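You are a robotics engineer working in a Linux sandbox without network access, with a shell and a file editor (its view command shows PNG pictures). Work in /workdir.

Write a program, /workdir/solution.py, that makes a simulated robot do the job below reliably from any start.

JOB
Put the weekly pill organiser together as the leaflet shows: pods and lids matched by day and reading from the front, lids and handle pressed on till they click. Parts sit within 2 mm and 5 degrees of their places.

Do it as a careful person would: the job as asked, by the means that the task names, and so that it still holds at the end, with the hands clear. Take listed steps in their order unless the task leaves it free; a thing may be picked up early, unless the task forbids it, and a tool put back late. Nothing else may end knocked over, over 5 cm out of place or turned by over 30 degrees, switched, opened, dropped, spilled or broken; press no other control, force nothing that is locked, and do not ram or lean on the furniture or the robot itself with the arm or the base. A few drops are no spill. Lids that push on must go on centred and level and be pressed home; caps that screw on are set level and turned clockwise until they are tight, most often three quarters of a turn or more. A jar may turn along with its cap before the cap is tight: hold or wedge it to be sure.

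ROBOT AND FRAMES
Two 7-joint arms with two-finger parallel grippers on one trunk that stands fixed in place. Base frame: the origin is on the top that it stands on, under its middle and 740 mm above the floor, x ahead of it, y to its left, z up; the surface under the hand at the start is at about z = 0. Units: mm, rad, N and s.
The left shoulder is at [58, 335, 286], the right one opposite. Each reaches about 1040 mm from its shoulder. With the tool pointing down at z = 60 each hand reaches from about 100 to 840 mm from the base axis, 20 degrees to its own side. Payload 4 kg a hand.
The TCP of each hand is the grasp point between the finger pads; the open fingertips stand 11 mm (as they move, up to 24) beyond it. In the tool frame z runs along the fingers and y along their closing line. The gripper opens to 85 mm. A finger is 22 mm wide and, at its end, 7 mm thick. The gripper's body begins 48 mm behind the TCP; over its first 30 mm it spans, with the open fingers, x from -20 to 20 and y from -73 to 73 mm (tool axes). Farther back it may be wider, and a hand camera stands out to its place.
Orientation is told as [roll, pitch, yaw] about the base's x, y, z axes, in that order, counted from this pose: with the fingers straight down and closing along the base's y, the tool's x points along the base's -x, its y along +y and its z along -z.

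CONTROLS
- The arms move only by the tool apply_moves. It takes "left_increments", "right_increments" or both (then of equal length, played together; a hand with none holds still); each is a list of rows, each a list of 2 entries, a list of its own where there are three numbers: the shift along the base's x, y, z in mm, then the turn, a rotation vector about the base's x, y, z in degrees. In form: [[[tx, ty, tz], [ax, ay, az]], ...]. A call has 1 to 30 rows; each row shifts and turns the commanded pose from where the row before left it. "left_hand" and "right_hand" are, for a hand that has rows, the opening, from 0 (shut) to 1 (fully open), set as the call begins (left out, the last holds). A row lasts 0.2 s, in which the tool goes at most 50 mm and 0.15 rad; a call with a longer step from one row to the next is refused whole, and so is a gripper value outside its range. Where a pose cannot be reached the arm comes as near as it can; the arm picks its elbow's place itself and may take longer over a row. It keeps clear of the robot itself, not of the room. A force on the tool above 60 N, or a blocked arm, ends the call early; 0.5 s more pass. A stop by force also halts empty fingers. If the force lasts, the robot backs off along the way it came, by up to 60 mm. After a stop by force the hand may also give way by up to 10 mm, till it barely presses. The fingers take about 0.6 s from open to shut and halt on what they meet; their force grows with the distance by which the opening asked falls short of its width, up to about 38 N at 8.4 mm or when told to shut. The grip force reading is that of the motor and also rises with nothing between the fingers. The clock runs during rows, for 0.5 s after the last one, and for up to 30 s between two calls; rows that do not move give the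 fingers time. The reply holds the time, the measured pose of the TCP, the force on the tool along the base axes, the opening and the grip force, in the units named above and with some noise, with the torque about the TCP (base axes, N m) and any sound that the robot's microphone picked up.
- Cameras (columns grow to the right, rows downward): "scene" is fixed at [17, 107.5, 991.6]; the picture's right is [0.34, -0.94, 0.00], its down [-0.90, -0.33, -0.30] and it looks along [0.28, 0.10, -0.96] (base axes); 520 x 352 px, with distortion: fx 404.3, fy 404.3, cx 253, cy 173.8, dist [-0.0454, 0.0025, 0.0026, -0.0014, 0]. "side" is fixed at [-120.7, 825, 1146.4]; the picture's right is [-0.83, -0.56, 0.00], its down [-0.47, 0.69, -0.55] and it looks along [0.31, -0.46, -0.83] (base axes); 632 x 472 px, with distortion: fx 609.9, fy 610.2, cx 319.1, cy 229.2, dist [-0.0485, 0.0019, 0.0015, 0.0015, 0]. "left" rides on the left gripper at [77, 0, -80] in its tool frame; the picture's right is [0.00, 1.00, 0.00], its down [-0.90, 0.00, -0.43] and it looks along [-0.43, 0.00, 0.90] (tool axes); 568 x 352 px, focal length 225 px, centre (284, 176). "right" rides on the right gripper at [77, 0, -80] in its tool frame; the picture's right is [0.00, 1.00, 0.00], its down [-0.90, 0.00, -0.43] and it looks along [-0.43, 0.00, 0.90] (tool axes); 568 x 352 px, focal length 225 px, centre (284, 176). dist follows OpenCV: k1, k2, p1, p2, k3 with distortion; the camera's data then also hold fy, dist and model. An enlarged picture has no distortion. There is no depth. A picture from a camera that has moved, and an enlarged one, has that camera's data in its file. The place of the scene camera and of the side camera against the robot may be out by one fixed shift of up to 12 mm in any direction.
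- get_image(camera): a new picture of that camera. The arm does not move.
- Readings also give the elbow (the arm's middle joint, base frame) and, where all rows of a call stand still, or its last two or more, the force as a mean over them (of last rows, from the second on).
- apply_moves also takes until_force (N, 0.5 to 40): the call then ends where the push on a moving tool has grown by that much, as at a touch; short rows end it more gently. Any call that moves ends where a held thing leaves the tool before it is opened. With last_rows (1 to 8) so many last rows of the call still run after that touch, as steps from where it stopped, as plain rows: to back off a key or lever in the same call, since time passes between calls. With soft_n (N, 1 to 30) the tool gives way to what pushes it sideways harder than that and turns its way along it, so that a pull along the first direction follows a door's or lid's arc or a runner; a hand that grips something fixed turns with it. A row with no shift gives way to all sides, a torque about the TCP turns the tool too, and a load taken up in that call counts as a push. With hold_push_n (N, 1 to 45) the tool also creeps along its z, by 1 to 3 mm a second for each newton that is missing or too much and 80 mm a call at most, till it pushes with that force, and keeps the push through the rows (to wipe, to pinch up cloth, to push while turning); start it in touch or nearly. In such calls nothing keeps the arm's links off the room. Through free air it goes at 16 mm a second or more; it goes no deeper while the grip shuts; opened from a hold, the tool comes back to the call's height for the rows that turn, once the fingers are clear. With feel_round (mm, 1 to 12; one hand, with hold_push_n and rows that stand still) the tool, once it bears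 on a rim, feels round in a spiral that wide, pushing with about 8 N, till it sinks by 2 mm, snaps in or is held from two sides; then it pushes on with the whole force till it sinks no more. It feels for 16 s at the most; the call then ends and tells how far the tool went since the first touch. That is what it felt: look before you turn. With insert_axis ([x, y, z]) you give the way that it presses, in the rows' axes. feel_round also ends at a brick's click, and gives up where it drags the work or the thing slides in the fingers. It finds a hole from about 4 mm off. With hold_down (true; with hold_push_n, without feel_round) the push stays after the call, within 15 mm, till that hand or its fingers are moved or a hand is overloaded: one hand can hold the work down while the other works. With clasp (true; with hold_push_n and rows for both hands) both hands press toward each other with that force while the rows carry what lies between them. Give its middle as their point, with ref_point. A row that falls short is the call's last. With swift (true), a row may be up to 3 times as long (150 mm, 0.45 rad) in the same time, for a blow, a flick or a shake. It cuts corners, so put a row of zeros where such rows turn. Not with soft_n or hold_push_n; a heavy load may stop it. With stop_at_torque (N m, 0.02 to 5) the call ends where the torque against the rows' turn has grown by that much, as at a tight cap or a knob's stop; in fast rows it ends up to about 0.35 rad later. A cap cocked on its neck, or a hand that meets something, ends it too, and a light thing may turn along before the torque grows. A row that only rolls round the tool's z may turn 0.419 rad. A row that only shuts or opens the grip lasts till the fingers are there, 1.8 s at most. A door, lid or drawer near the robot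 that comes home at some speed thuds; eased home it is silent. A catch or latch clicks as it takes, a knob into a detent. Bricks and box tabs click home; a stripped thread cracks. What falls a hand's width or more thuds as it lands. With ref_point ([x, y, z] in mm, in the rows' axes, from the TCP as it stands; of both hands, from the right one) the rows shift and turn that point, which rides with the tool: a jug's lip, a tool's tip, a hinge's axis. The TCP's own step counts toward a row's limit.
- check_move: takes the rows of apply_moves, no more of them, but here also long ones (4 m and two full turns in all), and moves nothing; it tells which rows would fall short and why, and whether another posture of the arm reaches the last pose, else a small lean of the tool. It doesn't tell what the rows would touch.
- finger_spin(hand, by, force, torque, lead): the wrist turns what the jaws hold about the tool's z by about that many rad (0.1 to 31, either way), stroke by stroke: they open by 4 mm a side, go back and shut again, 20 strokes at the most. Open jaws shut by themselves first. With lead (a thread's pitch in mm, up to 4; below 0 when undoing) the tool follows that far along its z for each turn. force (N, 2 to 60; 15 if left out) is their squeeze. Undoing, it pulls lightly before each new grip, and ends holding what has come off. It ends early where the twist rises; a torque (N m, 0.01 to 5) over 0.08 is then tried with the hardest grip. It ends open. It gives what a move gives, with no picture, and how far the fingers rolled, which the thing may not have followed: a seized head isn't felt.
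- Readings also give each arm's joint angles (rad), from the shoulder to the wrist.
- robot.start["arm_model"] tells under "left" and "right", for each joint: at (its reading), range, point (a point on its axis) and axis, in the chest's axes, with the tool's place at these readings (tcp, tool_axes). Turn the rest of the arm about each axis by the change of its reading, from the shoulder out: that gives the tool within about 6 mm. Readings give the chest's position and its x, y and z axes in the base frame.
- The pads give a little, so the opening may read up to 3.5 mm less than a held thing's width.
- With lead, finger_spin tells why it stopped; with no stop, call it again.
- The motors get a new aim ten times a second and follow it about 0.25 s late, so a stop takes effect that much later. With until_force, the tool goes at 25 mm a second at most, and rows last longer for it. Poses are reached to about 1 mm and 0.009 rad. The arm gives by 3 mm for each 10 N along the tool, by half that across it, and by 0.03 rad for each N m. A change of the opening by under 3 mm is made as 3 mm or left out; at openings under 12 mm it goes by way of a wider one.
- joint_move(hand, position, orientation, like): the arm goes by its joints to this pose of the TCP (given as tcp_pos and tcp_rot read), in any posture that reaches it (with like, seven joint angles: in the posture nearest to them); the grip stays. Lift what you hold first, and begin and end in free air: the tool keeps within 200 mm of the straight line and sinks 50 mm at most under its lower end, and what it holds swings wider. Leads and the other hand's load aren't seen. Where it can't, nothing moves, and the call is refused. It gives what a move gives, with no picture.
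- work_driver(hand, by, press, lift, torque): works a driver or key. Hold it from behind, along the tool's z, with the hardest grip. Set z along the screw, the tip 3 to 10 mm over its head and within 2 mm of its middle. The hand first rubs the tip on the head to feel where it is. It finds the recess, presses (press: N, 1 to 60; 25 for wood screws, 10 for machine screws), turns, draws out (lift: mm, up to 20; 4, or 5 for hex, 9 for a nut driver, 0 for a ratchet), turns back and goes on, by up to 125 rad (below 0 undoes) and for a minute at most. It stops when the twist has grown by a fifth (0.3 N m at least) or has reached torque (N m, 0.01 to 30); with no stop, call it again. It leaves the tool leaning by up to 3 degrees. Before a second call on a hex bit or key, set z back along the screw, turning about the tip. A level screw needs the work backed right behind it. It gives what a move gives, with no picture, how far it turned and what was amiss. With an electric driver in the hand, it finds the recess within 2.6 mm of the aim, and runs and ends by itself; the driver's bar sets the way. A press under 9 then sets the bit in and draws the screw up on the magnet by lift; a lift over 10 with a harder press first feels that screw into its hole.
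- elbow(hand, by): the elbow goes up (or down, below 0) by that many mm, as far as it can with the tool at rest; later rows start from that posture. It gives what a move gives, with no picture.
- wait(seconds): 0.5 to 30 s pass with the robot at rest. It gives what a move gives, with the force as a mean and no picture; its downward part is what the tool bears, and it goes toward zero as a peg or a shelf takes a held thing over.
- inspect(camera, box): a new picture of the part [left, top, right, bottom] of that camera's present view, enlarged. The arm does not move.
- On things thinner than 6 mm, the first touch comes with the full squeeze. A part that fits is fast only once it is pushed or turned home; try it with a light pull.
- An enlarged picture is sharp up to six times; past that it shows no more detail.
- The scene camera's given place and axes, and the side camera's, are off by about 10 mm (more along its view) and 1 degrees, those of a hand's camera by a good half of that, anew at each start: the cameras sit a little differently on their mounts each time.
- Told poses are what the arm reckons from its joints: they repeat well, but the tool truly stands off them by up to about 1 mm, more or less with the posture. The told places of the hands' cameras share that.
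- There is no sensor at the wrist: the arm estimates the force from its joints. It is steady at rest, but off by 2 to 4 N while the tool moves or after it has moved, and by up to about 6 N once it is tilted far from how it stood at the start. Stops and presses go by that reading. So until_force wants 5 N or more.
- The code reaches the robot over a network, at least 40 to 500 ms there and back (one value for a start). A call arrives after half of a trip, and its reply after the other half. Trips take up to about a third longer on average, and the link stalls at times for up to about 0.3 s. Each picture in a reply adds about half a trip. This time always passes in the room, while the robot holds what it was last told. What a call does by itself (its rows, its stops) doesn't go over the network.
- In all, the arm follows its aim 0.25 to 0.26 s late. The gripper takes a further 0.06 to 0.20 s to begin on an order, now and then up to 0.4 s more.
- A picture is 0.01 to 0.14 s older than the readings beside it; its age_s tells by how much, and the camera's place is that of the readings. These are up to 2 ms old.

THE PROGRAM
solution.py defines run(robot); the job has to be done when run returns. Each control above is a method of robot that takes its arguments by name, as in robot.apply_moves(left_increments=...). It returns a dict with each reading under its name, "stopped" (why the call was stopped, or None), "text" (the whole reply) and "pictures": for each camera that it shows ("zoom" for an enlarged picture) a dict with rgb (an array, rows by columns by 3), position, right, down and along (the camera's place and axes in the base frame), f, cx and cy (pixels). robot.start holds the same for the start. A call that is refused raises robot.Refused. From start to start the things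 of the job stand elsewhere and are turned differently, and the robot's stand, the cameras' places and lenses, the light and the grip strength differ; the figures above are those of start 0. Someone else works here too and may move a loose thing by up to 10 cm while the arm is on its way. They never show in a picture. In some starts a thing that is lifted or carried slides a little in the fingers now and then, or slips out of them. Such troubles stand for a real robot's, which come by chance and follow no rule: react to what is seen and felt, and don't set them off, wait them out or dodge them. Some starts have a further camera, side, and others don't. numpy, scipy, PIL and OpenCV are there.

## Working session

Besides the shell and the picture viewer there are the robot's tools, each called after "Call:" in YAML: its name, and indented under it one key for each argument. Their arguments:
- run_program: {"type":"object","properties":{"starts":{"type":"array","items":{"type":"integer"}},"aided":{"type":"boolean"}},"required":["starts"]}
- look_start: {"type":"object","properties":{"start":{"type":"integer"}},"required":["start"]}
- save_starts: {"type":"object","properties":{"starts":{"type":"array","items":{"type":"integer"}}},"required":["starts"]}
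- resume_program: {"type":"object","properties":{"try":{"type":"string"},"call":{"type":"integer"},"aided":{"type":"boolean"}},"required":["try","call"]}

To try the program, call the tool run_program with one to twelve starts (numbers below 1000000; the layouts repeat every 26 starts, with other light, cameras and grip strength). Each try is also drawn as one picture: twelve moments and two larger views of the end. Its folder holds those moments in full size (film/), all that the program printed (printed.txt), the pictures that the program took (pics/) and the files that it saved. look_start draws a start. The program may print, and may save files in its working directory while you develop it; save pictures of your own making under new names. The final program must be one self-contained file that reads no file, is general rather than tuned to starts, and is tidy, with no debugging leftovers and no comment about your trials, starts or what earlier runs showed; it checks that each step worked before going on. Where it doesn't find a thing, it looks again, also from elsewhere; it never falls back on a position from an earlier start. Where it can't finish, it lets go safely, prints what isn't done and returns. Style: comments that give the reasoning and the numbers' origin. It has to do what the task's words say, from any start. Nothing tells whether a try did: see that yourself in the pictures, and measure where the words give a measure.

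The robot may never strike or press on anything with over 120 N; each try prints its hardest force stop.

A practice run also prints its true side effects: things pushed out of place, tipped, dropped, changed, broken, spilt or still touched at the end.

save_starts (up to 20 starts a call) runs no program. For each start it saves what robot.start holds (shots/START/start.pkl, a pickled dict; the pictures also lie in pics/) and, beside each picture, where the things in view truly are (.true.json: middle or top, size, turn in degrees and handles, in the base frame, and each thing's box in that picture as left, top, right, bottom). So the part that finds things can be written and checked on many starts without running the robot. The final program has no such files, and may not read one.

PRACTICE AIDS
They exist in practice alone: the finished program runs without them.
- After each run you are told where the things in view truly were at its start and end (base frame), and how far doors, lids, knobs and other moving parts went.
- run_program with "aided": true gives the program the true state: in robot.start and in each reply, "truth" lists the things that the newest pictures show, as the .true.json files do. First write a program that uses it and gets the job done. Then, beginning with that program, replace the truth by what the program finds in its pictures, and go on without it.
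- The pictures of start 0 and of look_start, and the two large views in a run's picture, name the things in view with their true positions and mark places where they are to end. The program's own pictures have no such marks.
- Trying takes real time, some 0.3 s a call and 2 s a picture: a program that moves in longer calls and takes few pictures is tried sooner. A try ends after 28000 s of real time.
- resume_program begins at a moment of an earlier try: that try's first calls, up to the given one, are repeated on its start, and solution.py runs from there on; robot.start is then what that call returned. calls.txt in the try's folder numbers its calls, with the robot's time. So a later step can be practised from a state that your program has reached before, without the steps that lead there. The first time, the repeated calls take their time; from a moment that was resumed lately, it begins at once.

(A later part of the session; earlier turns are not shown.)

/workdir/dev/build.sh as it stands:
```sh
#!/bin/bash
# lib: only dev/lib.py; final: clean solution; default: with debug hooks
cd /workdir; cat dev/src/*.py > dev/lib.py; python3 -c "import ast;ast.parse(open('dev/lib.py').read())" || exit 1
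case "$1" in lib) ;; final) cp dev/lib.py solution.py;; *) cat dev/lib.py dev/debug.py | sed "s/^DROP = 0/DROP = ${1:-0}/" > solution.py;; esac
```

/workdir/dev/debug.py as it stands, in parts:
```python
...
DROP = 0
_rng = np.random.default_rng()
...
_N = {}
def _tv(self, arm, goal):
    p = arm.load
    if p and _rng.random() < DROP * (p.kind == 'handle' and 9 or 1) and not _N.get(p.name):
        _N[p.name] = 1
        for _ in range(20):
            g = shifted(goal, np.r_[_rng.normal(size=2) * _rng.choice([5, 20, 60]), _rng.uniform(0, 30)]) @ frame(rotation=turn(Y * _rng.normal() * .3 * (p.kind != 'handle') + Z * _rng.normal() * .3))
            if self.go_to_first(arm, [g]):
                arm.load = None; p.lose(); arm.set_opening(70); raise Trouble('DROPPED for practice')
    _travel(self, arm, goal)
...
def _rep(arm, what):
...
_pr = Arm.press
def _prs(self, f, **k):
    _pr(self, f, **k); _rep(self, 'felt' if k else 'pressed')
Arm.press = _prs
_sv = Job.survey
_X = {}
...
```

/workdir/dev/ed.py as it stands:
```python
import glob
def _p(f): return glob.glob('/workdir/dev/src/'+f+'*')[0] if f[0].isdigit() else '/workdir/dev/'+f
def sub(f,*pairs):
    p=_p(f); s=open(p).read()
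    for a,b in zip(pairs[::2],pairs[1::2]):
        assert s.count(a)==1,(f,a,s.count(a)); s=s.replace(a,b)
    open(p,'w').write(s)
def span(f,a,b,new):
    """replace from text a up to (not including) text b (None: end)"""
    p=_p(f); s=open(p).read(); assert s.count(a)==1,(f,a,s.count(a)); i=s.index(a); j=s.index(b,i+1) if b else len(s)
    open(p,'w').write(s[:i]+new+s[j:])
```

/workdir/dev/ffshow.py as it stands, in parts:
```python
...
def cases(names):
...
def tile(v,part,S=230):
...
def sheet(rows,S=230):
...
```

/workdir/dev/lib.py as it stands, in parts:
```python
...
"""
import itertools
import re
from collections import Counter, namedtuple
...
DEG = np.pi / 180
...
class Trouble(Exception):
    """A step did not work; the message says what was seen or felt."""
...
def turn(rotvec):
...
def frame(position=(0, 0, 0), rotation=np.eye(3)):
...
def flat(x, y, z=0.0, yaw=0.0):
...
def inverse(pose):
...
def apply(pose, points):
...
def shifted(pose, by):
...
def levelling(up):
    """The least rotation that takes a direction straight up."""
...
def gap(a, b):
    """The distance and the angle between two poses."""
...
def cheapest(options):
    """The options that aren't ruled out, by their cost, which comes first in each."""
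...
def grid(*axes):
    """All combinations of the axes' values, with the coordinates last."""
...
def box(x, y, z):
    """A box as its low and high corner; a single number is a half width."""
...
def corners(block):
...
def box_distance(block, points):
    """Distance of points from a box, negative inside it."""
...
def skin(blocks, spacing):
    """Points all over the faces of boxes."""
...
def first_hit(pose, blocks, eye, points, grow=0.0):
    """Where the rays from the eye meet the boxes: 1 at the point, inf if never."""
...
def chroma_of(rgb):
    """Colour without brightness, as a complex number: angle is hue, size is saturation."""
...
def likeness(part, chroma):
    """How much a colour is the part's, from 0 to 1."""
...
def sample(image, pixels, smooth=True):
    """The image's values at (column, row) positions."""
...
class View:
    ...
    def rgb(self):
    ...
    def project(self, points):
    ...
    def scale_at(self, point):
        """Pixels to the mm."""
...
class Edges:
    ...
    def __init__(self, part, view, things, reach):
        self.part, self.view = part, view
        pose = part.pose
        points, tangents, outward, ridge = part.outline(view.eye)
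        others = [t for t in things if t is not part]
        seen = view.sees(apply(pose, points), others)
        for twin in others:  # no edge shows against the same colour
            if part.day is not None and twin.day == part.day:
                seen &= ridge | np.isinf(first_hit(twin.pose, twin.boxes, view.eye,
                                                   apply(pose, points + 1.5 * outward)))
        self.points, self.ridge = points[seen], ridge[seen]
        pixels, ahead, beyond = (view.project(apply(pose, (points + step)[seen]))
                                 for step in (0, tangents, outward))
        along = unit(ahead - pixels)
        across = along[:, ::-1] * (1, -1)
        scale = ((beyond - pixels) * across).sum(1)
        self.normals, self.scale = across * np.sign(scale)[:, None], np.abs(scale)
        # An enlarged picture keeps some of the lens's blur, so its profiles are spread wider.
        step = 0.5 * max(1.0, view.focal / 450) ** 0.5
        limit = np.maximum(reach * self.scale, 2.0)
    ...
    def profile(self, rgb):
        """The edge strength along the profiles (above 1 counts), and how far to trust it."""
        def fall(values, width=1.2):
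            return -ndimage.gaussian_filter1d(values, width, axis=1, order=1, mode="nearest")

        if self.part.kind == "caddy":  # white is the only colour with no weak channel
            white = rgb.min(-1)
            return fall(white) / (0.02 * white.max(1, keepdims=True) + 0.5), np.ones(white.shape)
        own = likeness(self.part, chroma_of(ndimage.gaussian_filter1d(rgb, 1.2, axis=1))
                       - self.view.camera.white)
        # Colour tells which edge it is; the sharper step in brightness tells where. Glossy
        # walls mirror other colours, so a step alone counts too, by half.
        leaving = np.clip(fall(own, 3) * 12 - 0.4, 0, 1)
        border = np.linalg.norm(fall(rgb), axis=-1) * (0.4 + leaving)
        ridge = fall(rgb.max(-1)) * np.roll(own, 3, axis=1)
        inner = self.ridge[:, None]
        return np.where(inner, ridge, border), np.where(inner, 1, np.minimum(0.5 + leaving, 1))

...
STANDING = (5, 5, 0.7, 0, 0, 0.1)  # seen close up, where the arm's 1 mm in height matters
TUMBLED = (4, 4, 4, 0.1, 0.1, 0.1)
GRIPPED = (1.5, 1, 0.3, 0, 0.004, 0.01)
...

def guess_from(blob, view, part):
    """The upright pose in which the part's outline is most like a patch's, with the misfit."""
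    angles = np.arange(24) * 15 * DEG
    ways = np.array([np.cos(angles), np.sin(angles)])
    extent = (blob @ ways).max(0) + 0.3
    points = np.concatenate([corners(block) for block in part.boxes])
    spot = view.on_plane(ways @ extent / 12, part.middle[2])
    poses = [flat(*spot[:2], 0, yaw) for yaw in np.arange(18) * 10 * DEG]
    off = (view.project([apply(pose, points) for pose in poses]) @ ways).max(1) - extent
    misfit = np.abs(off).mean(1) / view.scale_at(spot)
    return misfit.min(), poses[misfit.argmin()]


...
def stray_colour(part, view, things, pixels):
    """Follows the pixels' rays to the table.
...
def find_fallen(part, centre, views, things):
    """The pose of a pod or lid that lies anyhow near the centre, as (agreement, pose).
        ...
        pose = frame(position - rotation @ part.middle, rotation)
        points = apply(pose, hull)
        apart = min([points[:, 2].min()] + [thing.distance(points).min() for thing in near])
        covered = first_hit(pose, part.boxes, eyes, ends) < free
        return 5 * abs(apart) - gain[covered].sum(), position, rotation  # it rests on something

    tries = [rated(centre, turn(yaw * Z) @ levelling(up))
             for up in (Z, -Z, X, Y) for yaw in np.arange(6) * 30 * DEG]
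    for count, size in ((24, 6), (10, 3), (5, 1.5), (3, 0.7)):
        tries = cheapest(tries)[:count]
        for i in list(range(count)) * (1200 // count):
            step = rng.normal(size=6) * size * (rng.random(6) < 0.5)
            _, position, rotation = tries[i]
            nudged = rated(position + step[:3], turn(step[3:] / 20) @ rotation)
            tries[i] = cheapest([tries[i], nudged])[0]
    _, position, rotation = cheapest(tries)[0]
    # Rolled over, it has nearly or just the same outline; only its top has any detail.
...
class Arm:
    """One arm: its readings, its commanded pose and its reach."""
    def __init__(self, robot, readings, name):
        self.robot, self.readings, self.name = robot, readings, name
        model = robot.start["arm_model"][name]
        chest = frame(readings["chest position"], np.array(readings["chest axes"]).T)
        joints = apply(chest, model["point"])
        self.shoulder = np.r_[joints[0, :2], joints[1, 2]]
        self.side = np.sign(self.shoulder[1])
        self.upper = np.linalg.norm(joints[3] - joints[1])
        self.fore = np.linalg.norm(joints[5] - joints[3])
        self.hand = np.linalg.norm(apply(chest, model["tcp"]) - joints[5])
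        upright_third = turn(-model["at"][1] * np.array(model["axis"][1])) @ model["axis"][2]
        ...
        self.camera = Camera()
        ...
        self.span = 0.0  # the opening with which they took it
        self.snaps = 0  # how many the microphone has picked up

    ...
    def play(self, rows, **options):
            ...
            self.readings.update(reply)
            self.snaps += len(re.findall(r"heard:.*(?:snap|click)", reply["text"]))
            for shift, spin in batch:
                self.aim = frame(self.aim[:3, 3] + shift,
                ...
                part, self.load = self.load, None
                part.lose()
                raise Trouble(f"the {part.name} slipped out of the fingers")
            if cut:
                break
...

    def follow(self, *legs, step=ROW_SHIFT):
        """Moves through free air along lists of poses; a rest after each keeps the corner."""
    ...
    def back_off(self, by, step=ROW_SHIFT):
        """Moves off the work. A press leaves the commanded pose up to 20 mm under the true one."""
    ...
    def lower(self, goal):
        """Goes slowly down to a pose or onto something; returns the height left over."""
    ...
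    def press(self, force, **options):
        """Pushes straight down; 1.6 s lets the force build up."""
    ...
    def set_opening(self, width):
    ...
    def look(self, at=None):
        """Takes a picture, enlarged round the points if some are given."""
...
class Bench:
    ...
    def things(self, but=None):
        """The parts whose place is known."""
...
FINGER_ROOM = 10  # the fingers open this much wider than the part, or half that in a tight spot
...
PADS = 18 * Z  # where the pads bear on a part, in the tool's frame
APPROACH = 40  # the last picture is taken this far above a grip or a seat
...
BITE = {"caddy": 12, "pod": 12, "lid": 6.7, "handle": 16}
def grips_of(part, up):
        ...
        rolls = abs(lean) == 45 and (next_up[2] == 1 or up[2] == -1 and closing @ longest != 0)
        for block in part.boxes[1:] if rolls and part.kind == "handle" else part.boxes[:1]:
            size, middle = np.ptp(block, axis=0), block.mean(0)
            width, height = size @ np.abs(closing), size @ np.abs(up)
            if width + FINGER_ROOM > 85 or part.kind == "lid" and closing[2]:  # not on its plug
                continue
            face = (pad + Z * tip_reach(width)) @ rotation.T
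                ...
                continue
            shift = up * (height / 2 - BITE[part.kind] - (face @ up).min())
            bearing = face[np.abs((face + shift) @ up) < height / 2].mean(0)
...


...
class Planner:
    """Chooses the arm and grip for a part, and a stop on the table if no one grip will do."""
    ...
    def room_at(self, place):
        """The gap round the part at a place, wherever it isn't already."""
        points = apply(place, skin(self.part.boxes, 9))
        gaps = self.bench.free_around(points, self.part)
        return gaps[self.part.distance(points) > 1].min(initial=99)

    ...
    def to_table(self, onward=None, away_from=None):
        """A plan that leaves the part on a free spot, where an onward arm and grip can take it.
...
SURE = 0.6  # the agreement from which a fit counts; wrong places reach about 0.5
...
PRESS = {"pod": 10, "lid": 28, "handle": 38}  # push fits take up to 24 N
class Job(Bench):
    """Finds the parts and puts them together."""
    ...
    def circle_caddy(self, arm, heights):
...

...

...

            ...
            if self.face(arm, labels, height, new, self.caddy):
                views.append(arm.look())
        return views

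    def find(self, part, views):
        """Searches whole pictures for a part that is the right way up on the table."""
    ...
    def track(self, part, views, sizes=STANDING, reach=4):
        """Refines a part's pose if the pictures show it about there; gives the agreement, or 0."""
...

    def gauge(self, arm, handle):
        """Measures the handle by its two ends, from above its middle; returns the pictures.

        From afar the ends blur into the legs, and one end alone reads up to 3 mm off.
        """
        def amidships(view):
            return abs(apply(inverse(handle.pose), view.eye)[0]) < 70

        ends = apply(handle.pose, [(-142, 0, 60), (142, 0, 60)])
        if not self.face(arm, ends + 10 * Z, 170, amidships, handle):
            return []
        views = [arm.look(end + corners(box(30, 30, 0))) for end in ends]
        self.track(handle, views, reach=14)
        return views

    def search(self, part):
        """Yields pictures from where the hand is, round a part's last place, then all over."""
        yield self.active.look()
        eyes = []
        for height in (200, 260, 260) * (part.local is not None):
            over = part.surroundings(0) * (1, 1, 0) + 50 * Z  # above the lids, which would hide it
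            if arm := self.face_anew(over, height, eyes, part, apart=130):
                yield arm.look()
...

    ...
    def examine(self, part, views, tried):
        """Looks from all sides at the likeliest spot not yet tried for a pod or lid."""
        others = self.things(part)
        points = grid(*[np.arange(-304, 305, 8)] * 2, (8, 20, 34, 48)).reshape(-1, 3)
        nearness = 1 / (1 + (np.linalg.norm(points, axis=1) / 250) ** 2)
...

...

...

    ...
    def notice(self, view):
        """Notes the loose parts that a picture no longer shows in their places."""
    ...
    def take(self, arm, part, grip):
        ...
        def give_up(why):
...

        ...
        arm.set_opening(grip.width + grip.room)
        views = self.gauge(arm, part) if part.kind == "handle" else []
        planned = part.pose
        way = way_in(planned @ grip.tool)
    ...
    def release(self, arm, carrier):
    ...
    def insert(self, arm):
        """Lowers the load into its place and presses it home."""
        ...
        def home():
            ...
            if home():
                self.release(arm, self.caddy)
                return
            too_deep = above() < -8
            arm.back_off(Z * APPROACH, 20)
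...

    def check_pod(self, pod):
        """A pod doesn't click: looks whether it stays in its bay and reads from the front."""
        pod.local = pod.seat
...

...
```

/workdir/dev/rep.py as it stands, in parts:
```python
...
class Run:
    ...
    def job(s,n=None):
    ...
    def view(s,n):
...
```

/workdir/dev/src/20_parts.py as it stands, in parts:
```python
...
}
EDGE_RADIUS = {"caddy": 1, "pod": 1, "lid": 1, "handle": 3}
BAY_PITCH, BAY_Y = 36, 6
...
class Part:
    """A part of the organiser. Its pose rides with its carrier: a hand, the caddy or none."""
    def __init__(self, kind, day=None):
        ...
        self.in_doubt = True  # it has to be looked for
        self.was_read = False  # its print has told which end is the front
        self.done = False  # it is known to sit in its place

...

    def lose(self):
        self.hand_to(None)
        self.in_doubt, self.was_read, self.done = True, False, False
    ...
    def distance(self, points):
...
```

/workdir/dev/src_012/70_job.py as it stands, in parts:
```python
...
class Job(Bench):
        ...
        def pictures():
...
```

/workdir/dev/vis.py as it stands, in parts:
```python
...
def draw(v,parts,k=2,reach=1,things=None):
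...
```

```bash
cd /workdir/dev; cat ffshow.py; cat fftest.py; cat > /tmp/a.py <<'EOF'
import sys; sys.path.insert(0,'/workdir/dev')
from rep import *
r=Run('017_start58'); L=[]
f=[f for f in r.d['ff'] if f['views'][-1]==737][0]
P=[]
for k,d,T in f['things']:
    p=Part(k,d); p.pose=T; P.append(p)
me=Part(f['kind'],f['day']); me.pose=f['pose']; print(f['centre'],f['pose'])
L=[cv2.resize(draw(r.view(n),[me],1,1,P),(568,352)) for n in f['views']]
cv2.imwrite('/tmp/a.png',np.vstack([np.hstack(L[0:2]),np.hstack(L[2:4])]))
EOF
python3 /tmp/a.py
```

```text
import sys; sys.path.insert(0,'/workdir/dev')
from rep import *
def cases(names):
    for nm in names:
        name,_,ns=nm.partition(':'); r=Run(name)
        for c in r.d['ff']:
            if ns and str(c['views'][-1]) not in ns.split(','): continue
            P=[]
            for k,d,T in c['things']:
                p=Part(k,d); p.pose=T; P.append(p)
            yield name,c,Part(c['kind'],c['day']),[r.view(n) for n in c['views']],P
def tile(v,part,S=230):
    c=v.project(part.centre); h=48*v.scale_at(part.centre); k=S/(2*h)
    M=np.array([[k,0,S/2-k*c[0]],[0,k,S/2-k*c[1]]])
    im=cv2.warpAffine(np.clip(v.rgb*1.4,0,255).astype(np.uint8)[:,:,::-1],M,(S,S))
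    for q in v.project(apply(part.pose,part.outline(v.eye)[0][::2])): cv2.circle(im,tuple((M@np.r_[q,1]).round().astype(int)),1,(255,255,255),-1)
    return im
def sheet(rows,S=230):
    rows=[np.hstack(r+[np.zeros((S,S,3),np.uint8)]*(4-len(r))) for r in rows]
    if len(rows)>4:
        rows+= [rows[0]*0]*(len(rows)%2); rows=[np.hstack(rows[i:i+2]) for i in range(0,len(rows),2)]
    cv2.imwrite('/workdir/dev/a.png',np.vstack(rows))
if __name__=='__main__':
    rows=[]
    for name,c,part,V,P in cases(sys.argv[1:]):
        part.pose=c['pose']; rows.append([tile(v,part) for v in V])
    sheet(rows)
from ffshow import *
D=[]; dd=lib.detail_on_top; ffn=lib.fit_fallen
def d2(p,v,t): x=dd(p,v,t); D[-1].append(round(float(x),3)); return x
def f2(*a): x=ffn(*a); D.append([round(float(x),2)]); return x
lib.detail_on_top=d2; lib.fit_fallen=f2
for name,c,part,V,P in cases(sys.argv[1:]):
    D.clear(); a,part.pose=find_fallen(part,c['centre'],V,P)
    print(name,c['views'][-1],part.name,[((part.centre-x['centre']).round().tolist(),x['tilt']) for x in c['truth']],round(a,2),round(np.arccos(np.clip(part.pose[2,2],-1,1))/DEG),'flipped' if part.pose[:3,2]@c['pose'][:3,2]<0 else '',sorted(D)[::-1][:3])
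[163.94 105.57  60.  ] [[ -0.02   1.    -0.04 174.07]
 [ -1.    -0.01   0.01 104.11]
 [  0.01   0.04   1.    29.34]
 [  0.     0.     0.     1.  ]]
```

View /tmp/a.png

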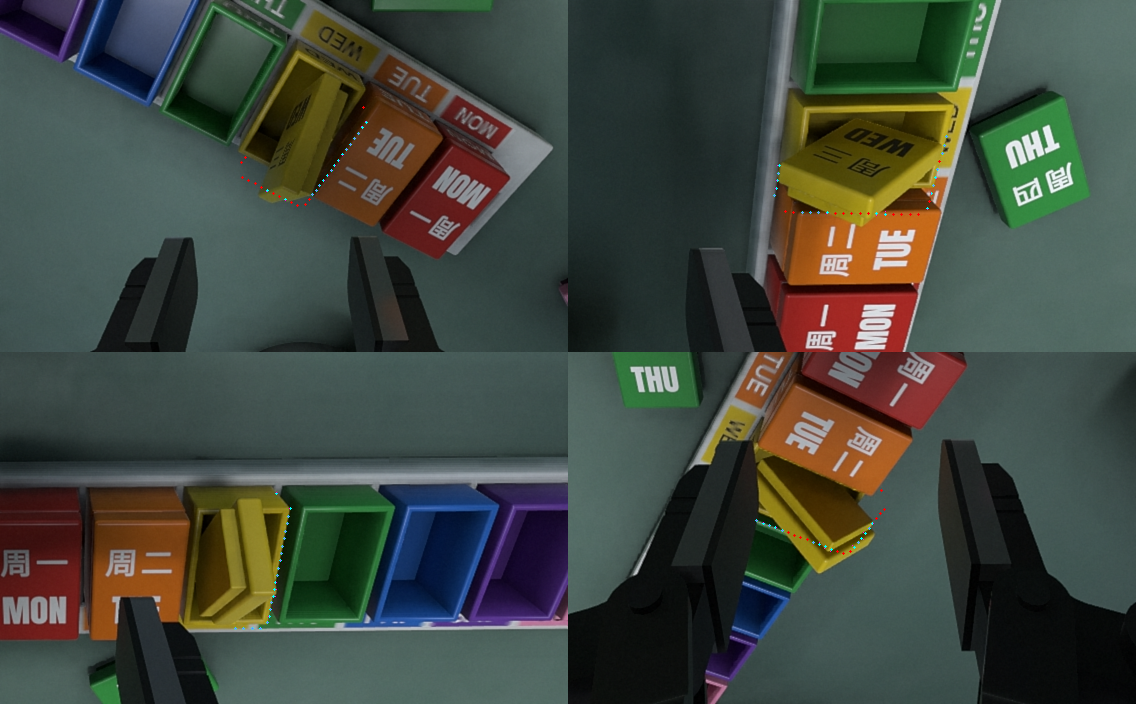

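```bash
cd /workdir/dev; cat > /tmp/e.py <<'EOF'
from ed import *
sub('30',
'''def guess_from(blob, view, part):
''',
'''def bar_end(handle, view, side):
    """Where the grey of the handle's bar ends along its own x, within 40 mm of the model's end."""
    xs = side * (handle.bounds[1, 0] + np.arange(-40, 40, 0.5))
    line = apply(handle.pose, grid(xs, np.arange(-4, 5), [63])[:, :, 0])
    chroma = chroma_of(sample(view.rgb, view.project(line)).mean(1)) - view.camera.white
    return xs[ndimage.gaussian_filter1d(likeness(handle, chroma), 2, order=1).argmin()]


def guess_from(blob, view, part):
''')
span('70','    def gauge(self, arm, handle):','    def search(self, part):',
'''    def gauge(self, arm, handle):
        """Measures a standing handle by its ends, from above its middle; returns the pictures.

        From afar the ends blur into the legs, and one end alone reads up to 3 mm off.
        """
        def amidships(view):
            return abs(apply(inverse(handle.pose), view.eye)[0]) < 70

        for height in (170, 210) * handle.stands:
            ends = apply(handle.pose, [(-142, 0, 60), (142, 0, 60)])
            if not self.face(arm, ends + 10 * Z, height, amidships, handle):
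                break
            views = [arm.look(end + corners(box(35, 30, 0))) for end in ends]
            if not self.track(handle, views, SIDEWAYS, 8):
                break
            low, high = (bar_end(handle, view, side) for view, side in zip(views, (-1, 1)))
            if abs(high - low - 282) < 7:  # its rounded ends read 1 mm short each
                handle.pose = handle.pose @ flat((low + high) / 2, 0)
                return views
        return []

''')
EOF
PYTHONPATH=. python3 /tmp/e.py; cat > ff2.py <<'EOF'
from ffshow import *
POD_WALLS=[box((s*13.7,s*16),25,(0,28)) for s in(1,-1)]+[box(16,(s*22.7,s*25),(0,28)) for s in(1,-1)]+[box(16,25,(0,2))]
def faces_hit(pose, blocks, eye, points):
    back = inverse(pose)
    start = apply(back, eye)
    rays = apply(back, points) - start
    rays[rays == 0] = 1e-9
    nearest = np.full(len(rays), np.inf); face=np.zeros(len(rays),int)
    for i,(low, high) in enumerate(blocks):
        a, b = (low - start) / rays, (high - start) / rays
        m=np.minimum(a,b); enter, leave = m.max(1), np.maximum(a, b).min(1)
        hit=(enter<leave)&(enter<nearest)
        nearest[hit]=enter[hit]; face[hit]=3*i+m[hit].argmax(1)
    return nearest,face
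def search(part,centre,views,things,lam=4,N=1,seed=0):
    for t in things:
        if t.kind=='pod': t.boxes=POD_WALLS
    disc = grid(*[np.arange(-44, 45, 2.2)] * 2).reshape(-1, 2)
    disc = disc[np.hypot(*disc.T) < 44]
    R=[]
    for k,view in enumerate(views):
        px=view.project(centre) + disc * view.scale_at(centre)
        ends,free,own,exp=stray_colour(part, view, things, px)
        face=np.zeros(len(px),int)
        for t in things:
            if t.day==part.day:
                h,f=faces_hit(t.pose,t.boxes,view.eye,ends); face=np.where(np.isfinite(h),f+1,0)
        shade=np.log(sample(view.rgb.max(-1),px)+10)
        R.append((np.tile(view.eye,(len(px),1)),ends,free,own,exp,face+6,np.full(len(px),24*k),shade))
    R=list(map(np.concatenate,zip(*R))); keep=R[2]>0
    eyes,ends,free,own,expected,face,base,shade=[x[keep] for x in R]
    gain = np.minimum(2 * own - 1, ~expected) / len(views)
    near = [thing for thing in things if thing.distance(centre) < 50]
    hull, rng = skin(part.boxes, 4), np.random.default_rng(seed)
    cells=centre+grid(*[np.arange(-60,61,2)]*3).reshape(-1,3)
    field=np.min([cells[:,2]]+[t.distance(cells) for t in near],0).reshape(61,61,61)
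    def rated(position, rotation):
        pose = frame(position - rotation @ part.middle, rotation)
        d=ndimage.map_coordinates(field,((apply(pose, hull)-centre)/2+30).T,order=1,mode='nearest')
        h,f=faces_hit(pose, part.boxes, eyes, ends); covered=h<free
        cl=base+np.where(covered,f%3,face)
        expl=(np.bincount(cl,own*shade)**2/(np.bincount(cl,own)+1e-6)).sum()-(own*shade**2).sum()
        return 5 * abs(d.min())+2*np.maximum(-d,0).sum() - gain[covered].sum()-lam*expl/len(views), position, rotation
    tries = [rated(centre, turn(yaw * Z) @ levelling(up)) for up in (Z, -Z, X, Y) for yaw in np.arange(6) * 30 * DEG]
    tries+=[rated(centre+rng.normal(size=3)*10,R) for R in Rotation.random(1500*N,random_state=seed).as_matrix()]
    for count, size in ((24*N, 6), (10*N, 3), (5*N, 1.5), (3*N, 0.7)):
        tries = cheapest(tries)[:count]
        for i in list(range(count)) * (1200*N // count):
            step = rng.normal(size=6) * size * (rng.random(6) < 0.5)
            _, position, rotation = tries[i]
            nudged = rated(position + step[:3], turn(step[3:] / 20) @ rotation)
            tries[i] = cheapest([tries[i], nudged])[0]
    return cheapest(tries)
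if __name__=='__main__':
  rows=[]
  for name,c,part,V,P in cases(['017_start58:737,857,984,1103']):
    for lam in (0,4,12):
        t=time.time(); T=search(part,c['centre'],V,P,lam)
        print(c['views'][-1],lam,round(time.time()-t),[(round(s),p.round().tolist(),R[:,2].round(2).tolist()) for s,p,R in T[:2]])
    s,p,R=T[0]; part.pose=frame(p-R@part.middle,R); rows.append([tile(v,part) for v in V])
  sheet(rows)
EOF
python3 ff2.py
```

```text
737 0 8 [(-22, [175.0, 108.0, 43.0], [-0.24, 0.95, 0.18]), (-21, [175.0, 106.0, 43.0], [-0.14, 0.98, 0.15])]
737 4 8 [(77, [175.0, 105.0, 43.0], [-0.13, 0.99, 0.07]), (78, [175.0, 105.0, 43.0], [-0.11, 0.99, 0.04])]
737 12 7 [(265, [175.0, 105.0, 42.0], [-0.13, 0.99, 0.04]), (266, [175.0, 106.0, 42.0], [-0.13, 0.99, 0.09])]
857 0 7 [(-25, [176.0, 108.0, 42.0], [-0.15, 0.97, 0.21]), (-25, [176.0, 108.0, 42.0], [-0.12, 0.96, 0.23])]
857 4 7 [(99, [178.0, 104.0, 41.0], [-0.05, 1.0, 0.01]), (99, [178.0, 105.0, 41.0], [-0.08, 1.0, -0.0])]
857 12 7 [(313, [180.0, 103.0, 41.0], [-0.02, 1.0, -0.04]), (321, [179.0, 103.0, 41.0], [-0.02, 1.0, -0.04])]
984 0 8 [(-13, [176.0, 107.0, 43.0], [-0.08, 0.98, 0.17]), (-12, [175.0, 107.0, 44.0], [-0.09, 0.97, 0.23])]
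984 4 8 [(85, [177.0, 104.0, 43.0], [-0.01, 1.0, 0.05]), (86, [177.0, 103.0, 42.0], [-0.04, 1.0, -0.02])]
984 12 8 [(271, [177.0, 103.0, 41.0], [-0.02, 1.0, -0.01]), (287, [179.0, 104.0, 44.0], [0.06, -1.0, -0.04])]
1103 0 7 [(-23, [177.0, 108.0, 42.0], [-0.16, 0.97, 0.16]), (-23, [176.0, 108.0, 42.0], [-0.16, 0.98, 0.14])]
1103 4 8 [(79, [177.0, 105.0, 42.0], [-0.03, 1.0, 0.02]), (81, [176.0, 105.0, 40.0], [-0.04, 1.0, 0.06])]
1103 12 8 [(277, [179.0, 103.0, 41.0], [-0.02, 1.0, -0.03]), (286, [179.0, 103.0, 40.0], [0.01, -1.0, 0.02])]
```

View /workdir/dev/a.png

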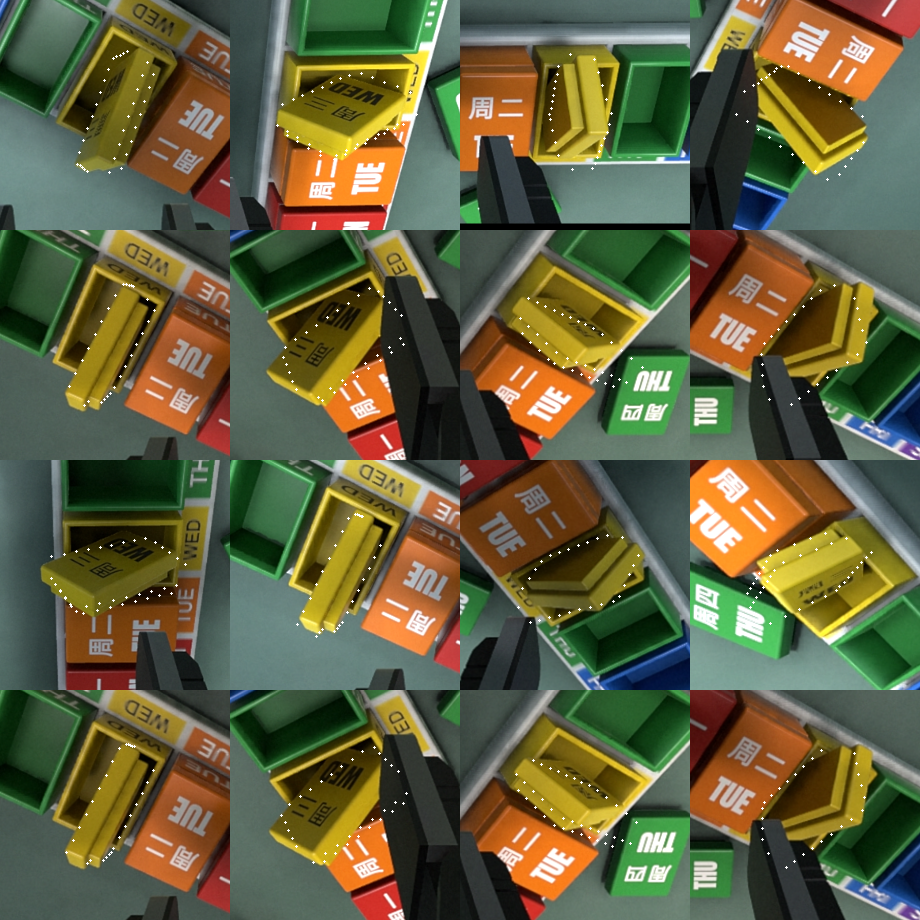

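```bash
cd /workdir/dev; cat > /tmp/e.py <<'EOF'
from ed import *
sub('10','import itertools\n','import copy\nimport itertools\n')
sub('20',
'''EDGE_RADIUS =''',
'''# The hollow ones as floor and walls: a part that falls may land inside them.
WALLS = {
    "caddy": [box(148, 36, (0, 5)), box(148, (-36, -20), (0, 17)), box(148, (32, 36), (0, 17)),
              box((-148, -125), 36, (0, 17)), box((125, 148), 36, (0, 17)),
              *(box((x - 1, x + 1), 36, (0, 17)) for x in range(-90, 91, 36))],
    "pod": [box(16, 25, (0, 2)), box(16, (-25, -23), (0, 28)), box(16, (23, 25), (0, 28)),
            box((-16, -14), 25, (0, 28)), box((14, 16), 25, (0, 28))],
}
EDGE_RADIUS =''',
'''    def lose(self):
''',
'''    def hollowed(self):
        shell = copy.copy(self)
        shell.boxes = WALLS.get(self.kind, self.boxes)
        return shell

    def lose(self):
''')
sub('30',
'''        for twin in others:  # no edge shows against the same colour
            if part.day is not None and twin.day == part.day:
                seen &= ridge | np.isinf(first_hit(twin.pose, twin.boxes, view.eye,
                                                   apply(pose, points + 1.5 * outward)))
        self.points, self.ridge = points[seen], ridge[seen]
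''',
'''        faint = np.zeros(len(points), bool)  # against the same day's colour
        for twin in others:
            if part.day is not None and twin.day == part.day:
                faint = ~ridge & np.isfinite(first_hit(twin.pose, twin.boxes, view.eye,
                                                       apply(pose, points + 1.5 * outward)))
        if part.carrier or part.stands:  # only a part that fell onto its twin needs those
            seen &= ~faint
        self.points, self.ridge, self.faint = points[seen], ridge[seen], faint[seen]
''',
'''        leaving = np.clip(fall(own, 3) * 12 - 0.4, 0, 1)
''',
'''        leaving = np.clip(fall(own, 3) * 12 - 0.4, 0.4 * self.faint[:, None], 1)
''',
'''TUMBLED =''',
'''SIDEWAYS = (0, 5, 0.7, 0, 0, 0.1)
TUMBLED =''')
span('30','''    near = [thing for thing in things if thing.distance(centre) < 50]''','''    for count, size in ((24, 6)''',
'''    cells = centre + grid(*[np.arange(-60, 61, 2)] * 3)
    gaps = np.min([cells[..., 2]] + [t.distance(cells) for t in things if t.distance(centre) < 50], 0)
    hull, rng = skin(part.boxes, 4), np.random.default_rng(0)

    def rated(position, rotation):
        """It has to rest on something, and pass through nothing."""
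        pose = frame(position - rotation @ part.middle, rotation)
        index = (apply(pose, hull) - cells[0, 0, 0]) / 2
        apart = ndimage.map_coordinates(gaps, index.T, order=1, mode="nearest")
        covered = first_hit(pose, part.boxes, eyes, ends) < free
        cost = 5 * abs(apart.min()) + np.maximum(-apart, 0).sum() - gain[covered].sum()
        return cost, position, rotation

    tries = [rated(centre + rng.normal(size=3) * 10, rotation)
             for rotation in Rotation.from_quat(rng.normal(size=(1500, 4))).as_matrix()]
''')
EOF
PYTHONPATH=. python3 /tmp/e.py; ./build.sh lib; cat > ffall.py <<'EOF'
from ffshow import *
import os
def one(nm):
    out=[]
    try:
      for name,c,part,V,P in cases([nm]):
        t=time.time(); a,T=find_fallen(part,c['centre'],V,[p.hollowed() for p in P])
        d=np.linalg.norm(apply(T,part.middle)-apply(c['pose'],part.middle)); ang=np.arccos(np.clip(T[:3,2]@c['pose'][:3,2],-1,1))/DEG
        same=d<2 and ang<6 and (a>SURE)==(c['score']>SURE) or max(a,c['score'])<SURE and '58' not in nm
        out.append(None if same else f"{name} {c['views'][-1]} {part.name} was {c['score']:.2f} {apply(c['pose'],part.middle).round()} {c['pose'][:3,2]} now {a:.2f} {apply(T,part.middle).round()} {T[:3,2]} {[(x['centre'],x['tilt']) for x in c['truth']]}")
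    except KeyError: pass
    return out
from multiprocessing import Pool
N=[d.split('/')[-1] for g in sys.argv[1:] for d in sorted(glob.glob('/workdir/runs/'+g+'*')) if os.path.exists(d+'/log.pkl')]
with Pool(2) as p: R=sum(p.map(one,N,1),[])
print(len(R),'cases'); print('\n'.join(x for x in R if x))
EOF
time OMP_NUM_THREADS=1 OPENBLAS_NUM_THREADS=1 python3 ffall.py 01
```

```text
119 cases
013_start4 166 TUE pod was 0.47 [359. 247.  25.] [ 1.   -0.06  0.  ] now 1.05 [361. 245.  25.] [ 0.09  1.   -0.  ] [([361.0, 245.0, 25.0], 90)]
013_start4 181 TUE pod was 0.94 [361. 244.  25.] [-0.08 -1.    0.  ] now 1.04 [361. 244.  25.] [0.08 1.   0.  ] [([361.0, 245.0, 25.0], 90)]
013_start4 325 SUN pod was 0.47 [373. 281.  16.] [-0.03  1.    0.  ] now 1.07 [374. 283.  14.] [-0.  0.  1.] [([372.0, 284.0, 14.0], 0)]
013_start6 241 TUE pod was 0.31 [283. 221.  16.] [ 0.73 -0.69  0.  ] now 1.06 [283. 223.  15.] [-0.  0.  1.] [([283.0, 223.0, 14.0], 0)]
013_start6 256 TUE pod was 0.43 [284. 222.  16.] [ 0.77 -0.63  0.  ] now 1.07 [283. 223.  15.] [0. 0. 1.] [([283.0, 223.0, 14.0], 0)]
013_start6 443 THU pod was 0.43 [290.  81.  16.] [ 0.3   0.95 -0.  ] now 0.96 [289.  81.  15.] [ 0. -0. -1.] [([289.0, 81.0, 14.0], 180)]
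013_start6 458 THU pod was 0.32 [288.  81.  16.] [-0.3  -0.95 -0.  ] now 0.93 [289.  81.  15.] [ 0.  0. -1.] [([289.0, 81.0, 14.0], 180)]
013_start6 474 THU pod was 0.37 [290.  80.  16.] [ 0.31  0.95 -0.  ] now 0.97 [289.  81.  14.] [ 0. -0. -1.] [([289.0, 81.0, 14.0], 180)]
013_start6 498 THU pod was 0.34 [290.  81.  16.] [ 0.24  0.97 -0.  ] now 0.96 [289.  81.  14.] [ 0. -0. -1.] [([289.0, 81.0, 14.0], 180)]
014_start11 301 THU pod was 0.90 [231.  30.  35.] [-0.99  0.16  0.  ] now 0.97 [231.  30.  35.] [ 0.99 -0.16 -0.  ] [([232.0, 30.0, 35.0], 90)]
014_start12 118 MON pod was 0.94 [127.  96.  30.] [ 0.17 -0.98  0.07] now 1.03 [127.  96.  30.] [-0.17  0.98 -0.07] [([129.0, 95.0, 30.0], 94)]
014_start15 487 SUN pod was 0.44 [ 221. -255.   46.] [ 0.04 -0.25  0.97] now 0.94 [ 221. -255.   47.] [ 0.08  0.64 -0.76] [([221.0, -255.0, 47.0], 40)]
014_start15 1174 SUN lid was 0.80 [ 237. -127.    2.] [-0. -0.  1.] now 0.78 [ 237. -128.    7.] [-0.  0. -1.] [([237.0, -127.0, 7.0], 180)]
015_start32 524 MON pod was 0.59 [134. 415.  13.] [ 0. -0.  1.] now 0.61 [134. 414.  15.] [-0. -0.  1.] []
017_start58 737 WED lid was 0.52 [174. 104.  36.] [-0.04  0.01  1.  ] now 0.91 [175. 103.  39.] [-0.02  1.    0.02] []
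017_start58 752 WED lid was 0.39 [181. 100.  48.] [-0.09 -0.73  0.67] now 0.92 [175. 104.  39.] [-0.03  1.    0.02] []
017_start58 768 WED lid was 0.10 [181. 164.  58.] [-0.34  0.93  0.16] now 0.93 [175. 104.  39.] [-0.02  1.    0.02] []
017_start58 784 WED lid was 0.45 [189. 102.  53.] [-0.18 -0.97  0.17] now 0.91 [175. 104.  39.] [-0.02  1.    0.02] []
017_start58 857 WED lid was 0.48 [174. 108.  34.] [ 0.05 -0.02  1.  ] now 0.91 [174. 104.  38.] [-0.03  1.    0.01] []
017_start58 874 WED lid was 0.31 [160. 107.  55.] [ 0.92 -0.18 -0.34] now 0.89 [174. 104.  38.] [-0.03  1.    0.02] []
017_start58 890 WED lid was 0.46 [166. 108.  49.] [0.38 0.88 0.28] now 0.92 [174. 104.  38.] [-0.03  1.    0.02] []
017_start58 943 WED lid was 0.41 [182. 104.  49.] [0.1  0.89 0.44] now 0.67 [176. 109.  42.] [-0.24  0.97  0.11] []
017_start58 984 WED lid was 0.46 [175. 101.  50.] [-0.11 -0.99  0.11] now 0.91 [175. 104.  39.] [-0.03  1.    0.02] []
017_start58 999 WED lid was 0.43 [175. 105.  36.] [0.05 0.09 0.99] now 0.91 [175. 104.  39.] [-0.02  1.    0.02] []
017_start58 1014 WED lid was 0.56 [180. 108.  45.] [0.03 0.79 0.61] now 0.58 [175. 108.  40.] [-0.24  0.96  0.14] []
017_start58 1030 WED lid was 0.14 [158.  83.  41.] [-0.89 -0.11  0.43] now 0.48 [177.  93.  48.] [0.51 0.8  0.32] []
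017_start58 1103 WED lid was 0.42 [186. 110.  50.] [ 0.29 -0.88  0.38] now 0.91 [174. 104.  38.] [-0.03  1.    0.01] []
017_start58 1120 WED lid was 0.14 [166.  98.  62.] [ 0.89 -0.26 -0.37] now 0.88 [174. 104.  38.] [-0.03  1.    0.03] []
017_start58 1136 WED lid was 0.50 [169. 109.  48.] [-0.03  0.85  0.53] now 0.93 [174. 104.  38.] [-0.03  1.    0.02] []
017_start58 1190 WED lid was 0.24 [177. 107.  53.] [-0.22  0.92  0.31] now 0.71 [176. 103.  41.] [-0.    1.    0.01] []
real	7m44.050s
user	13m7.590s
sys	0m1.496s
```

```bash
cd /workdir/dev; cat > fftest.py <<'EOF'
from ffshow import *
D=[]; dd=lib.detail_on_top; ffn=lib.fit_fallen
def d2(p,v,t): x=dd(p,v,t); D[-1].append(round(float(x),3)); return x
def f2(*a): x=ffn(*a); D.append([round(float(x),2)]); return x
lib.detail_on_top=d2; lib.fit_fallen=f2; rows=[]
for name,c,part,V,P in cases(sys.argv[1:]):
    D.clear(); a,part.pose=find_fallen(part,c['centre'],V,[p.hollowed() for p in P]); rows.append([tile(v,part) for v in V])
    print(name,c['views'][-1],part.name,[((part.centre-x['centre']).round().tolist(),x['tilt']) for x in c['truth']],round(a,2),round(np.arccos(np.clip(part.pose[2,2],-1,1))/DEG),'flipped' if part.pose[:3,2]@c['pose'][:3,2]<0 else '',sorted(D)[::-1][:3])
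sheet(rows)
EOF
python3 fftest.py 014_start15:487 014_start11:301 014_start12:118
```

```text
014_start15 487 SUN pod [([-0.0, -0.0, 0.0], 40)] 0.94 140 flipped [[0.94, 0.03], [0.93, 0.029], [0.44, 0.03]]
014_start11 301 THU pod [([-1.0, 0.0, 0.0], 90)] 0.97 90 flipped [[0.87, 0.063], [0.87, 0.013], [0.5, 0.03]]
014_start12 118 MON pod [([-2.0, 1.0, 0.0], 94)] 1.03 94 flipped [[0.93, 0.064], [0.93, 0.021], [0.65, 0.03]]
```

View /workdir/dev/a.png

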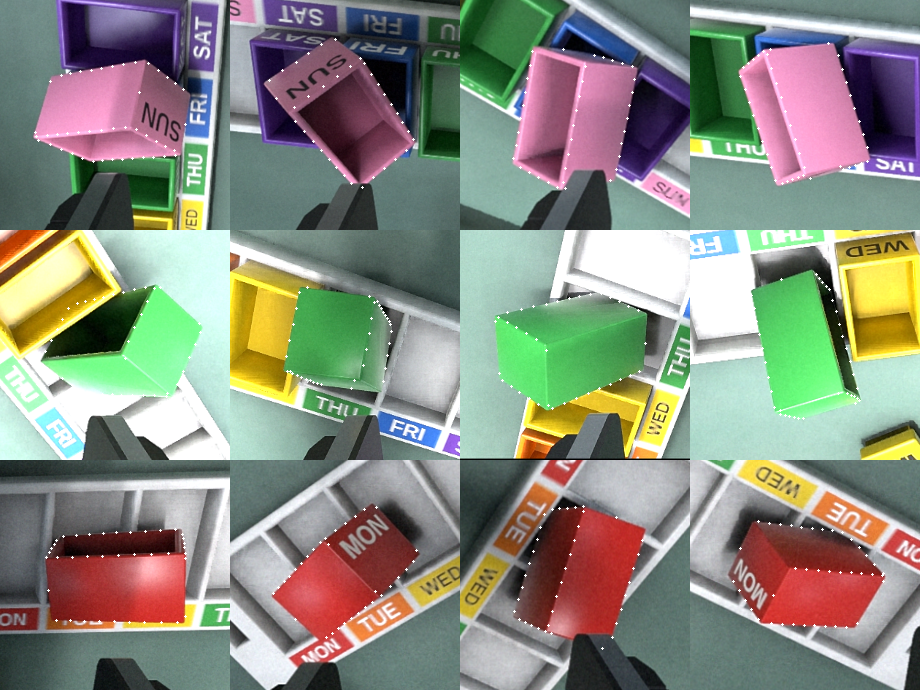

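```bash
cd /workdir/dev; cat > /tmp/e.py <<'EOF'
from ed import *
sub('20',"self.was_read = False  # its print has told which end is the front","self.was_read = False  # a close look has told its front, or the handle's ends")
sub('30',
'''    gaps = np.min([cells[..., 2]] + [t.distance(cells) for t in things if t.distance(centre) < 50], 0)
''',
'''    near = [thing for thing in things if thing.distance(centre) < 50]
    gaps = np.min([cells[..., 2]] + [thing.distance(cells) for thing in near], 0)
''')
sub('50',
'''self.snaps = 0  # how many the microphone has picked up''',
'''self.snaps = 0  # how many the microphone has picked up, less the pops that undid one''',
'''            self.snaps += len(re.findall(r"heard:.*(?:snap|click)", reply["text"]))
''',
'''            for sounds in re.findall("heard:(.*)", reply["text"]):
                self.snaps += len(re.findall("snap|click", sounds)) - sounds.count("pop")
''')
sub('65',
'''        for block in part.boxes[1:] if rolls and part.kind == "handle" else part.boxes[:1]:
''',
'''        blocks, bite = part.boxes[:1], BITE[part.kind]
        if rolls and part.kind == "handle":
            blocks = part.boxes[1:]
        if closing[2] and part.kind == "lid":  # on its edge, it is held by its top and its plug
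            blocks, bite = [part.bounds], 12
        for block in blocks:
''',
'''            if width + FINGER_ROOM > 85 or part.kind == "lid" and closing[2]:  # not on its plug
''',
'''            if width + FINGER_ROOM > 85:
''',
'height / 2 - BITE[part.kind] -','height / 2 - bite -',
'''        points = apply(place, skin(self.part.boxes, 9))
''','''        points = apply(place, skin([self.part.bounds], 9))
''')
sub('70',
'''from above its middle; returns the pictures.''','''from above its middle; tells whether it could.''',
'''                return views
        return []
''','''                handle.was_read = True
                return True
        return False
''',
'''        others = self.things(part)
''','''        others = [thing.hollowed() for thing in self.things(part)]
''',
'''        views = self.gauge(arm, part) if part.kind == "handle" else []
''',
'''        sizes = STANDING if part.lies_flat else TUMBLED
        if part.kind == "handle" and self.gauge(arm, part):
            sizes = SIDEWAYS
        elif part.kind == "handle" and part.was_read:
            give_up("the handle's ends are no longer where they were")
''',
'''        views.append(arm.look())
        self.notice(views[-1])
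        if part.in_doubt or not self.track(part, views) or gap(part.pose, planned)[0] > 8:
''',
'''        self.notice(view := arm.look())
        if part.in_doubt or not self.track(part, [view], sizes) or gap(part.pose, planned)[0] > 8:
''',
'''sizes = STANDING if part.lies_flat else TUMBLED''','''sizes = STANDING''',
'''                self.release(arm, self.caddy)
                return
''',
'''                held_at = arm.pose
                self.release(arm, self.caddy)
                if part.kind != "pod":
                    self.secure(arm, part, held_at, home)
                return
''',
'''    def check_pod(self, pod):
''',
'''    def secure(self, arm, part, held_at, home):
        """Presses a part again, with shut fingers, if it has popped out on being let go."""
        for _ in range(2):
            if not home():
                arm.set_opening(0)
                arm.follow([shifted(held_at, Z * 30)])
                arm.lower(held_at)
                arm.press(PRESS[part.kind])
                arm.back_off(Z * APPROACH, 10)
        if not home():
            part.lose()
            raise Trouble(f"the {part.name} doesn't stay on")

    def check_pod(self, pod):
''',
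'''            part.lose()
            raise Trouble(f"the {part.name}'s print can't be read")
''',
'''            handle = self.parts[-1]
            if box_distance(handle.bounds, apply(inverse(handle.pose), part.centre)) > 25:
                part.lose()
                raise Trouble(f"the {part.name}'s print can't be read")
            plan = Planner(self, handle).to_table(None, part.centre)  # it stands over the print
''')
sub('debug.py',
'''    if p and _rng.random() < DROP * (p.kind == 'handle' and 9 or 1) and not _N.get(p.name):
        _N[p.name] = 1
        for _ in range(20):
            g = shifted(goal, np.r_[_rng.normal(size=2) * _rng.choice([5, 20, 60]), _rng.uniform(0, 30)]) @ frame(rotation=turn(Y * _rng.normal() * .3 * (p.kind != 'handle') + Z * _rng.normal() * .3))
''',
'''    if p and _rng.random() < DROP * {'handle': .5, 'lid': 1, 'pod': .3, 'caddy': 0}[p.kind] and not _N.get(p.name):
        _N[p.name] = 1
        for _ in range(20):
            g = shifted(goal, np.r_[_rng.normal(size=2) * _rng.choice([4, 10, 20]), _rng.uniform(0, 30)]) @ frame(PADS, turn(Y * _rng.normal() * .6 * (p.kind != 'handle') + Z * _rng.normal() * .4)) @ frame(-PADS)
''',
'''    _pr(self, f, **k); _rep(self, 'felt' if k else 'pressed')
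Arm.press = _prs
''',
'''    if DROP and self.load and f > 20 and not k and _rng.random() < (.6 if f > 30 else .15):
        self.snaps += 1; _N['pop'] = 1; print('FAKE POP'); return
    _pr(self, f, **k); _rep(self, 'felt' if k else 'pressed')
Arm.press = _prs
_rl = Job.release
def _rel(self, arm, c):
    _rl(self, arm, c); arm.snaps -= _N.pop('pop', 0)
Job.release = _rel
''')
EOF
PYTHONPATH=. python3 /tmp/e.py; ./build.sh 0.4; awk 'length>100 {print FILENAME": "FNR}' src/*.py; cat > /tmp/a.py <<'EOF'
import sys; sys.path.insert(0,'/workdir/dev')
from ffshow import *
for name,c,part,V,P in cases(['017_start58:737']):
    a,T=find_fallen(part,c['centre'],V,[p.hollowed() for p in P])
r=Run('017_start58'); j=r.job(737); j.active=j.arms[1]
p=j.parts[9]; p.pose=T; p.in_doubt=False; print(a,T)
pl=Planner(j,p)
for c,arm,g in pl.takes: print(round(c),arm.name,g.width,g.up,(T@g.tool)[:3,2],(T@g.tool)[:3,3])
print(pl.to_table())
EOF
python3 /tmp/a.py
```

```text
0.9129835413448391 [[  0.66   0.75  -0.02 175.09]
 [  0.     0.03   1.    97.  ]
 [  0.75  -0.66   0.02  38.56]
 [  0.     0.     0.     1.  ]]
263 right 13.0 [-0. -1. -0.] [ 0.41  0.03 -0.91] [149.46 102.36  69.29]
269 right 13.0 [-0. -1. -0.] [ 0.41  0.03 -0.91] [149.46 102.36  69.29]
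269 right 13.0 [-0. -1. -0.] [ 0.23  0.02 -0.97] [150.97 102.38  70.33]
271 right 13.0 [-0. -1. -0.] [ 0.23  0.02 -0.97] [150.97 102.38  70.33]
274 right 13.0 [-0. -1. -0.] [ 0.06  0.02 -1.  ] [152.86 102.42  70.62]Traceback (most recent call last):
  File "/tmp/a.py", line 9, in <module>
    print(pl.to_table())
          ~~~~~~~~~~~^^
  File "/workdir/dev/lib.py", line 1574, in to_table
    if self.confirmed(arm, grip, place) and self.confirmed(*way, place):
                                            ~~~~~~~~~~~~~~^^^^^^^^^^^^^
  File "/workdir/dev/lib.py", line 1503, in confirmed
    self.bench.engage(arm)
    ~~~~~~~~~~~~~~~~~^^^^^
  File "/workdir/dev/lib.py", line 1393, in engage
    self.park(self.arms[1])
    ~~~~~~~~~^^^^^^^^^^^^^^
  File "/workdir/dev/lib.py", line 1383, in park
    if self.go_to_first(arm, (flat(*arm.shoulder[:2], 0, bearing) @ upright(310, 0, HIGH, np.pi)
       ~~~~~~~~~~~~~~~~^^^^^^^^^^^^^^^^^^^^^^^^^^^^^^^^^^^^^^^^^^^^^^^^^^^^^^^^^^^^^^^^^^^^^^^^^
                              for bearing in bearings)):
                              ^^^^^^^^^^^^^^^^^^^^^^^^^
  File "/workdir/dev/lib.py", line 1366, in go_to_first
    return any(self.go_to(arm, pose) for pose in itertools.islice(clear, 30))
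  File "/workdir/dev/lib.py", line 1366, in <genexpr>
    return any(self.go_to(arm, pose) for pose in itertools.islice(clear, 30))
               ~~~~~~~~~~^^^^^^^^^^^
  File "/workdir/dev/lib.py", line 1354, in go_to
    arm.follow(*legs)
    ~~~~~~~~~~^^^^^^^
  File "/workdir/dev/lib.py", line 1198, in follow
    reply = self.play(rows or [STILL])
  File "/workdir/dev/lib.py", line 1171, in play
    reply = self.robot.apply_moves(**{self.name + "_increments": batch}, **options)
            ^^^^^^^^^^^^^^^^^^^^^^
AttributeError: 'Fake' object has no attribute 'apply_moves'
```

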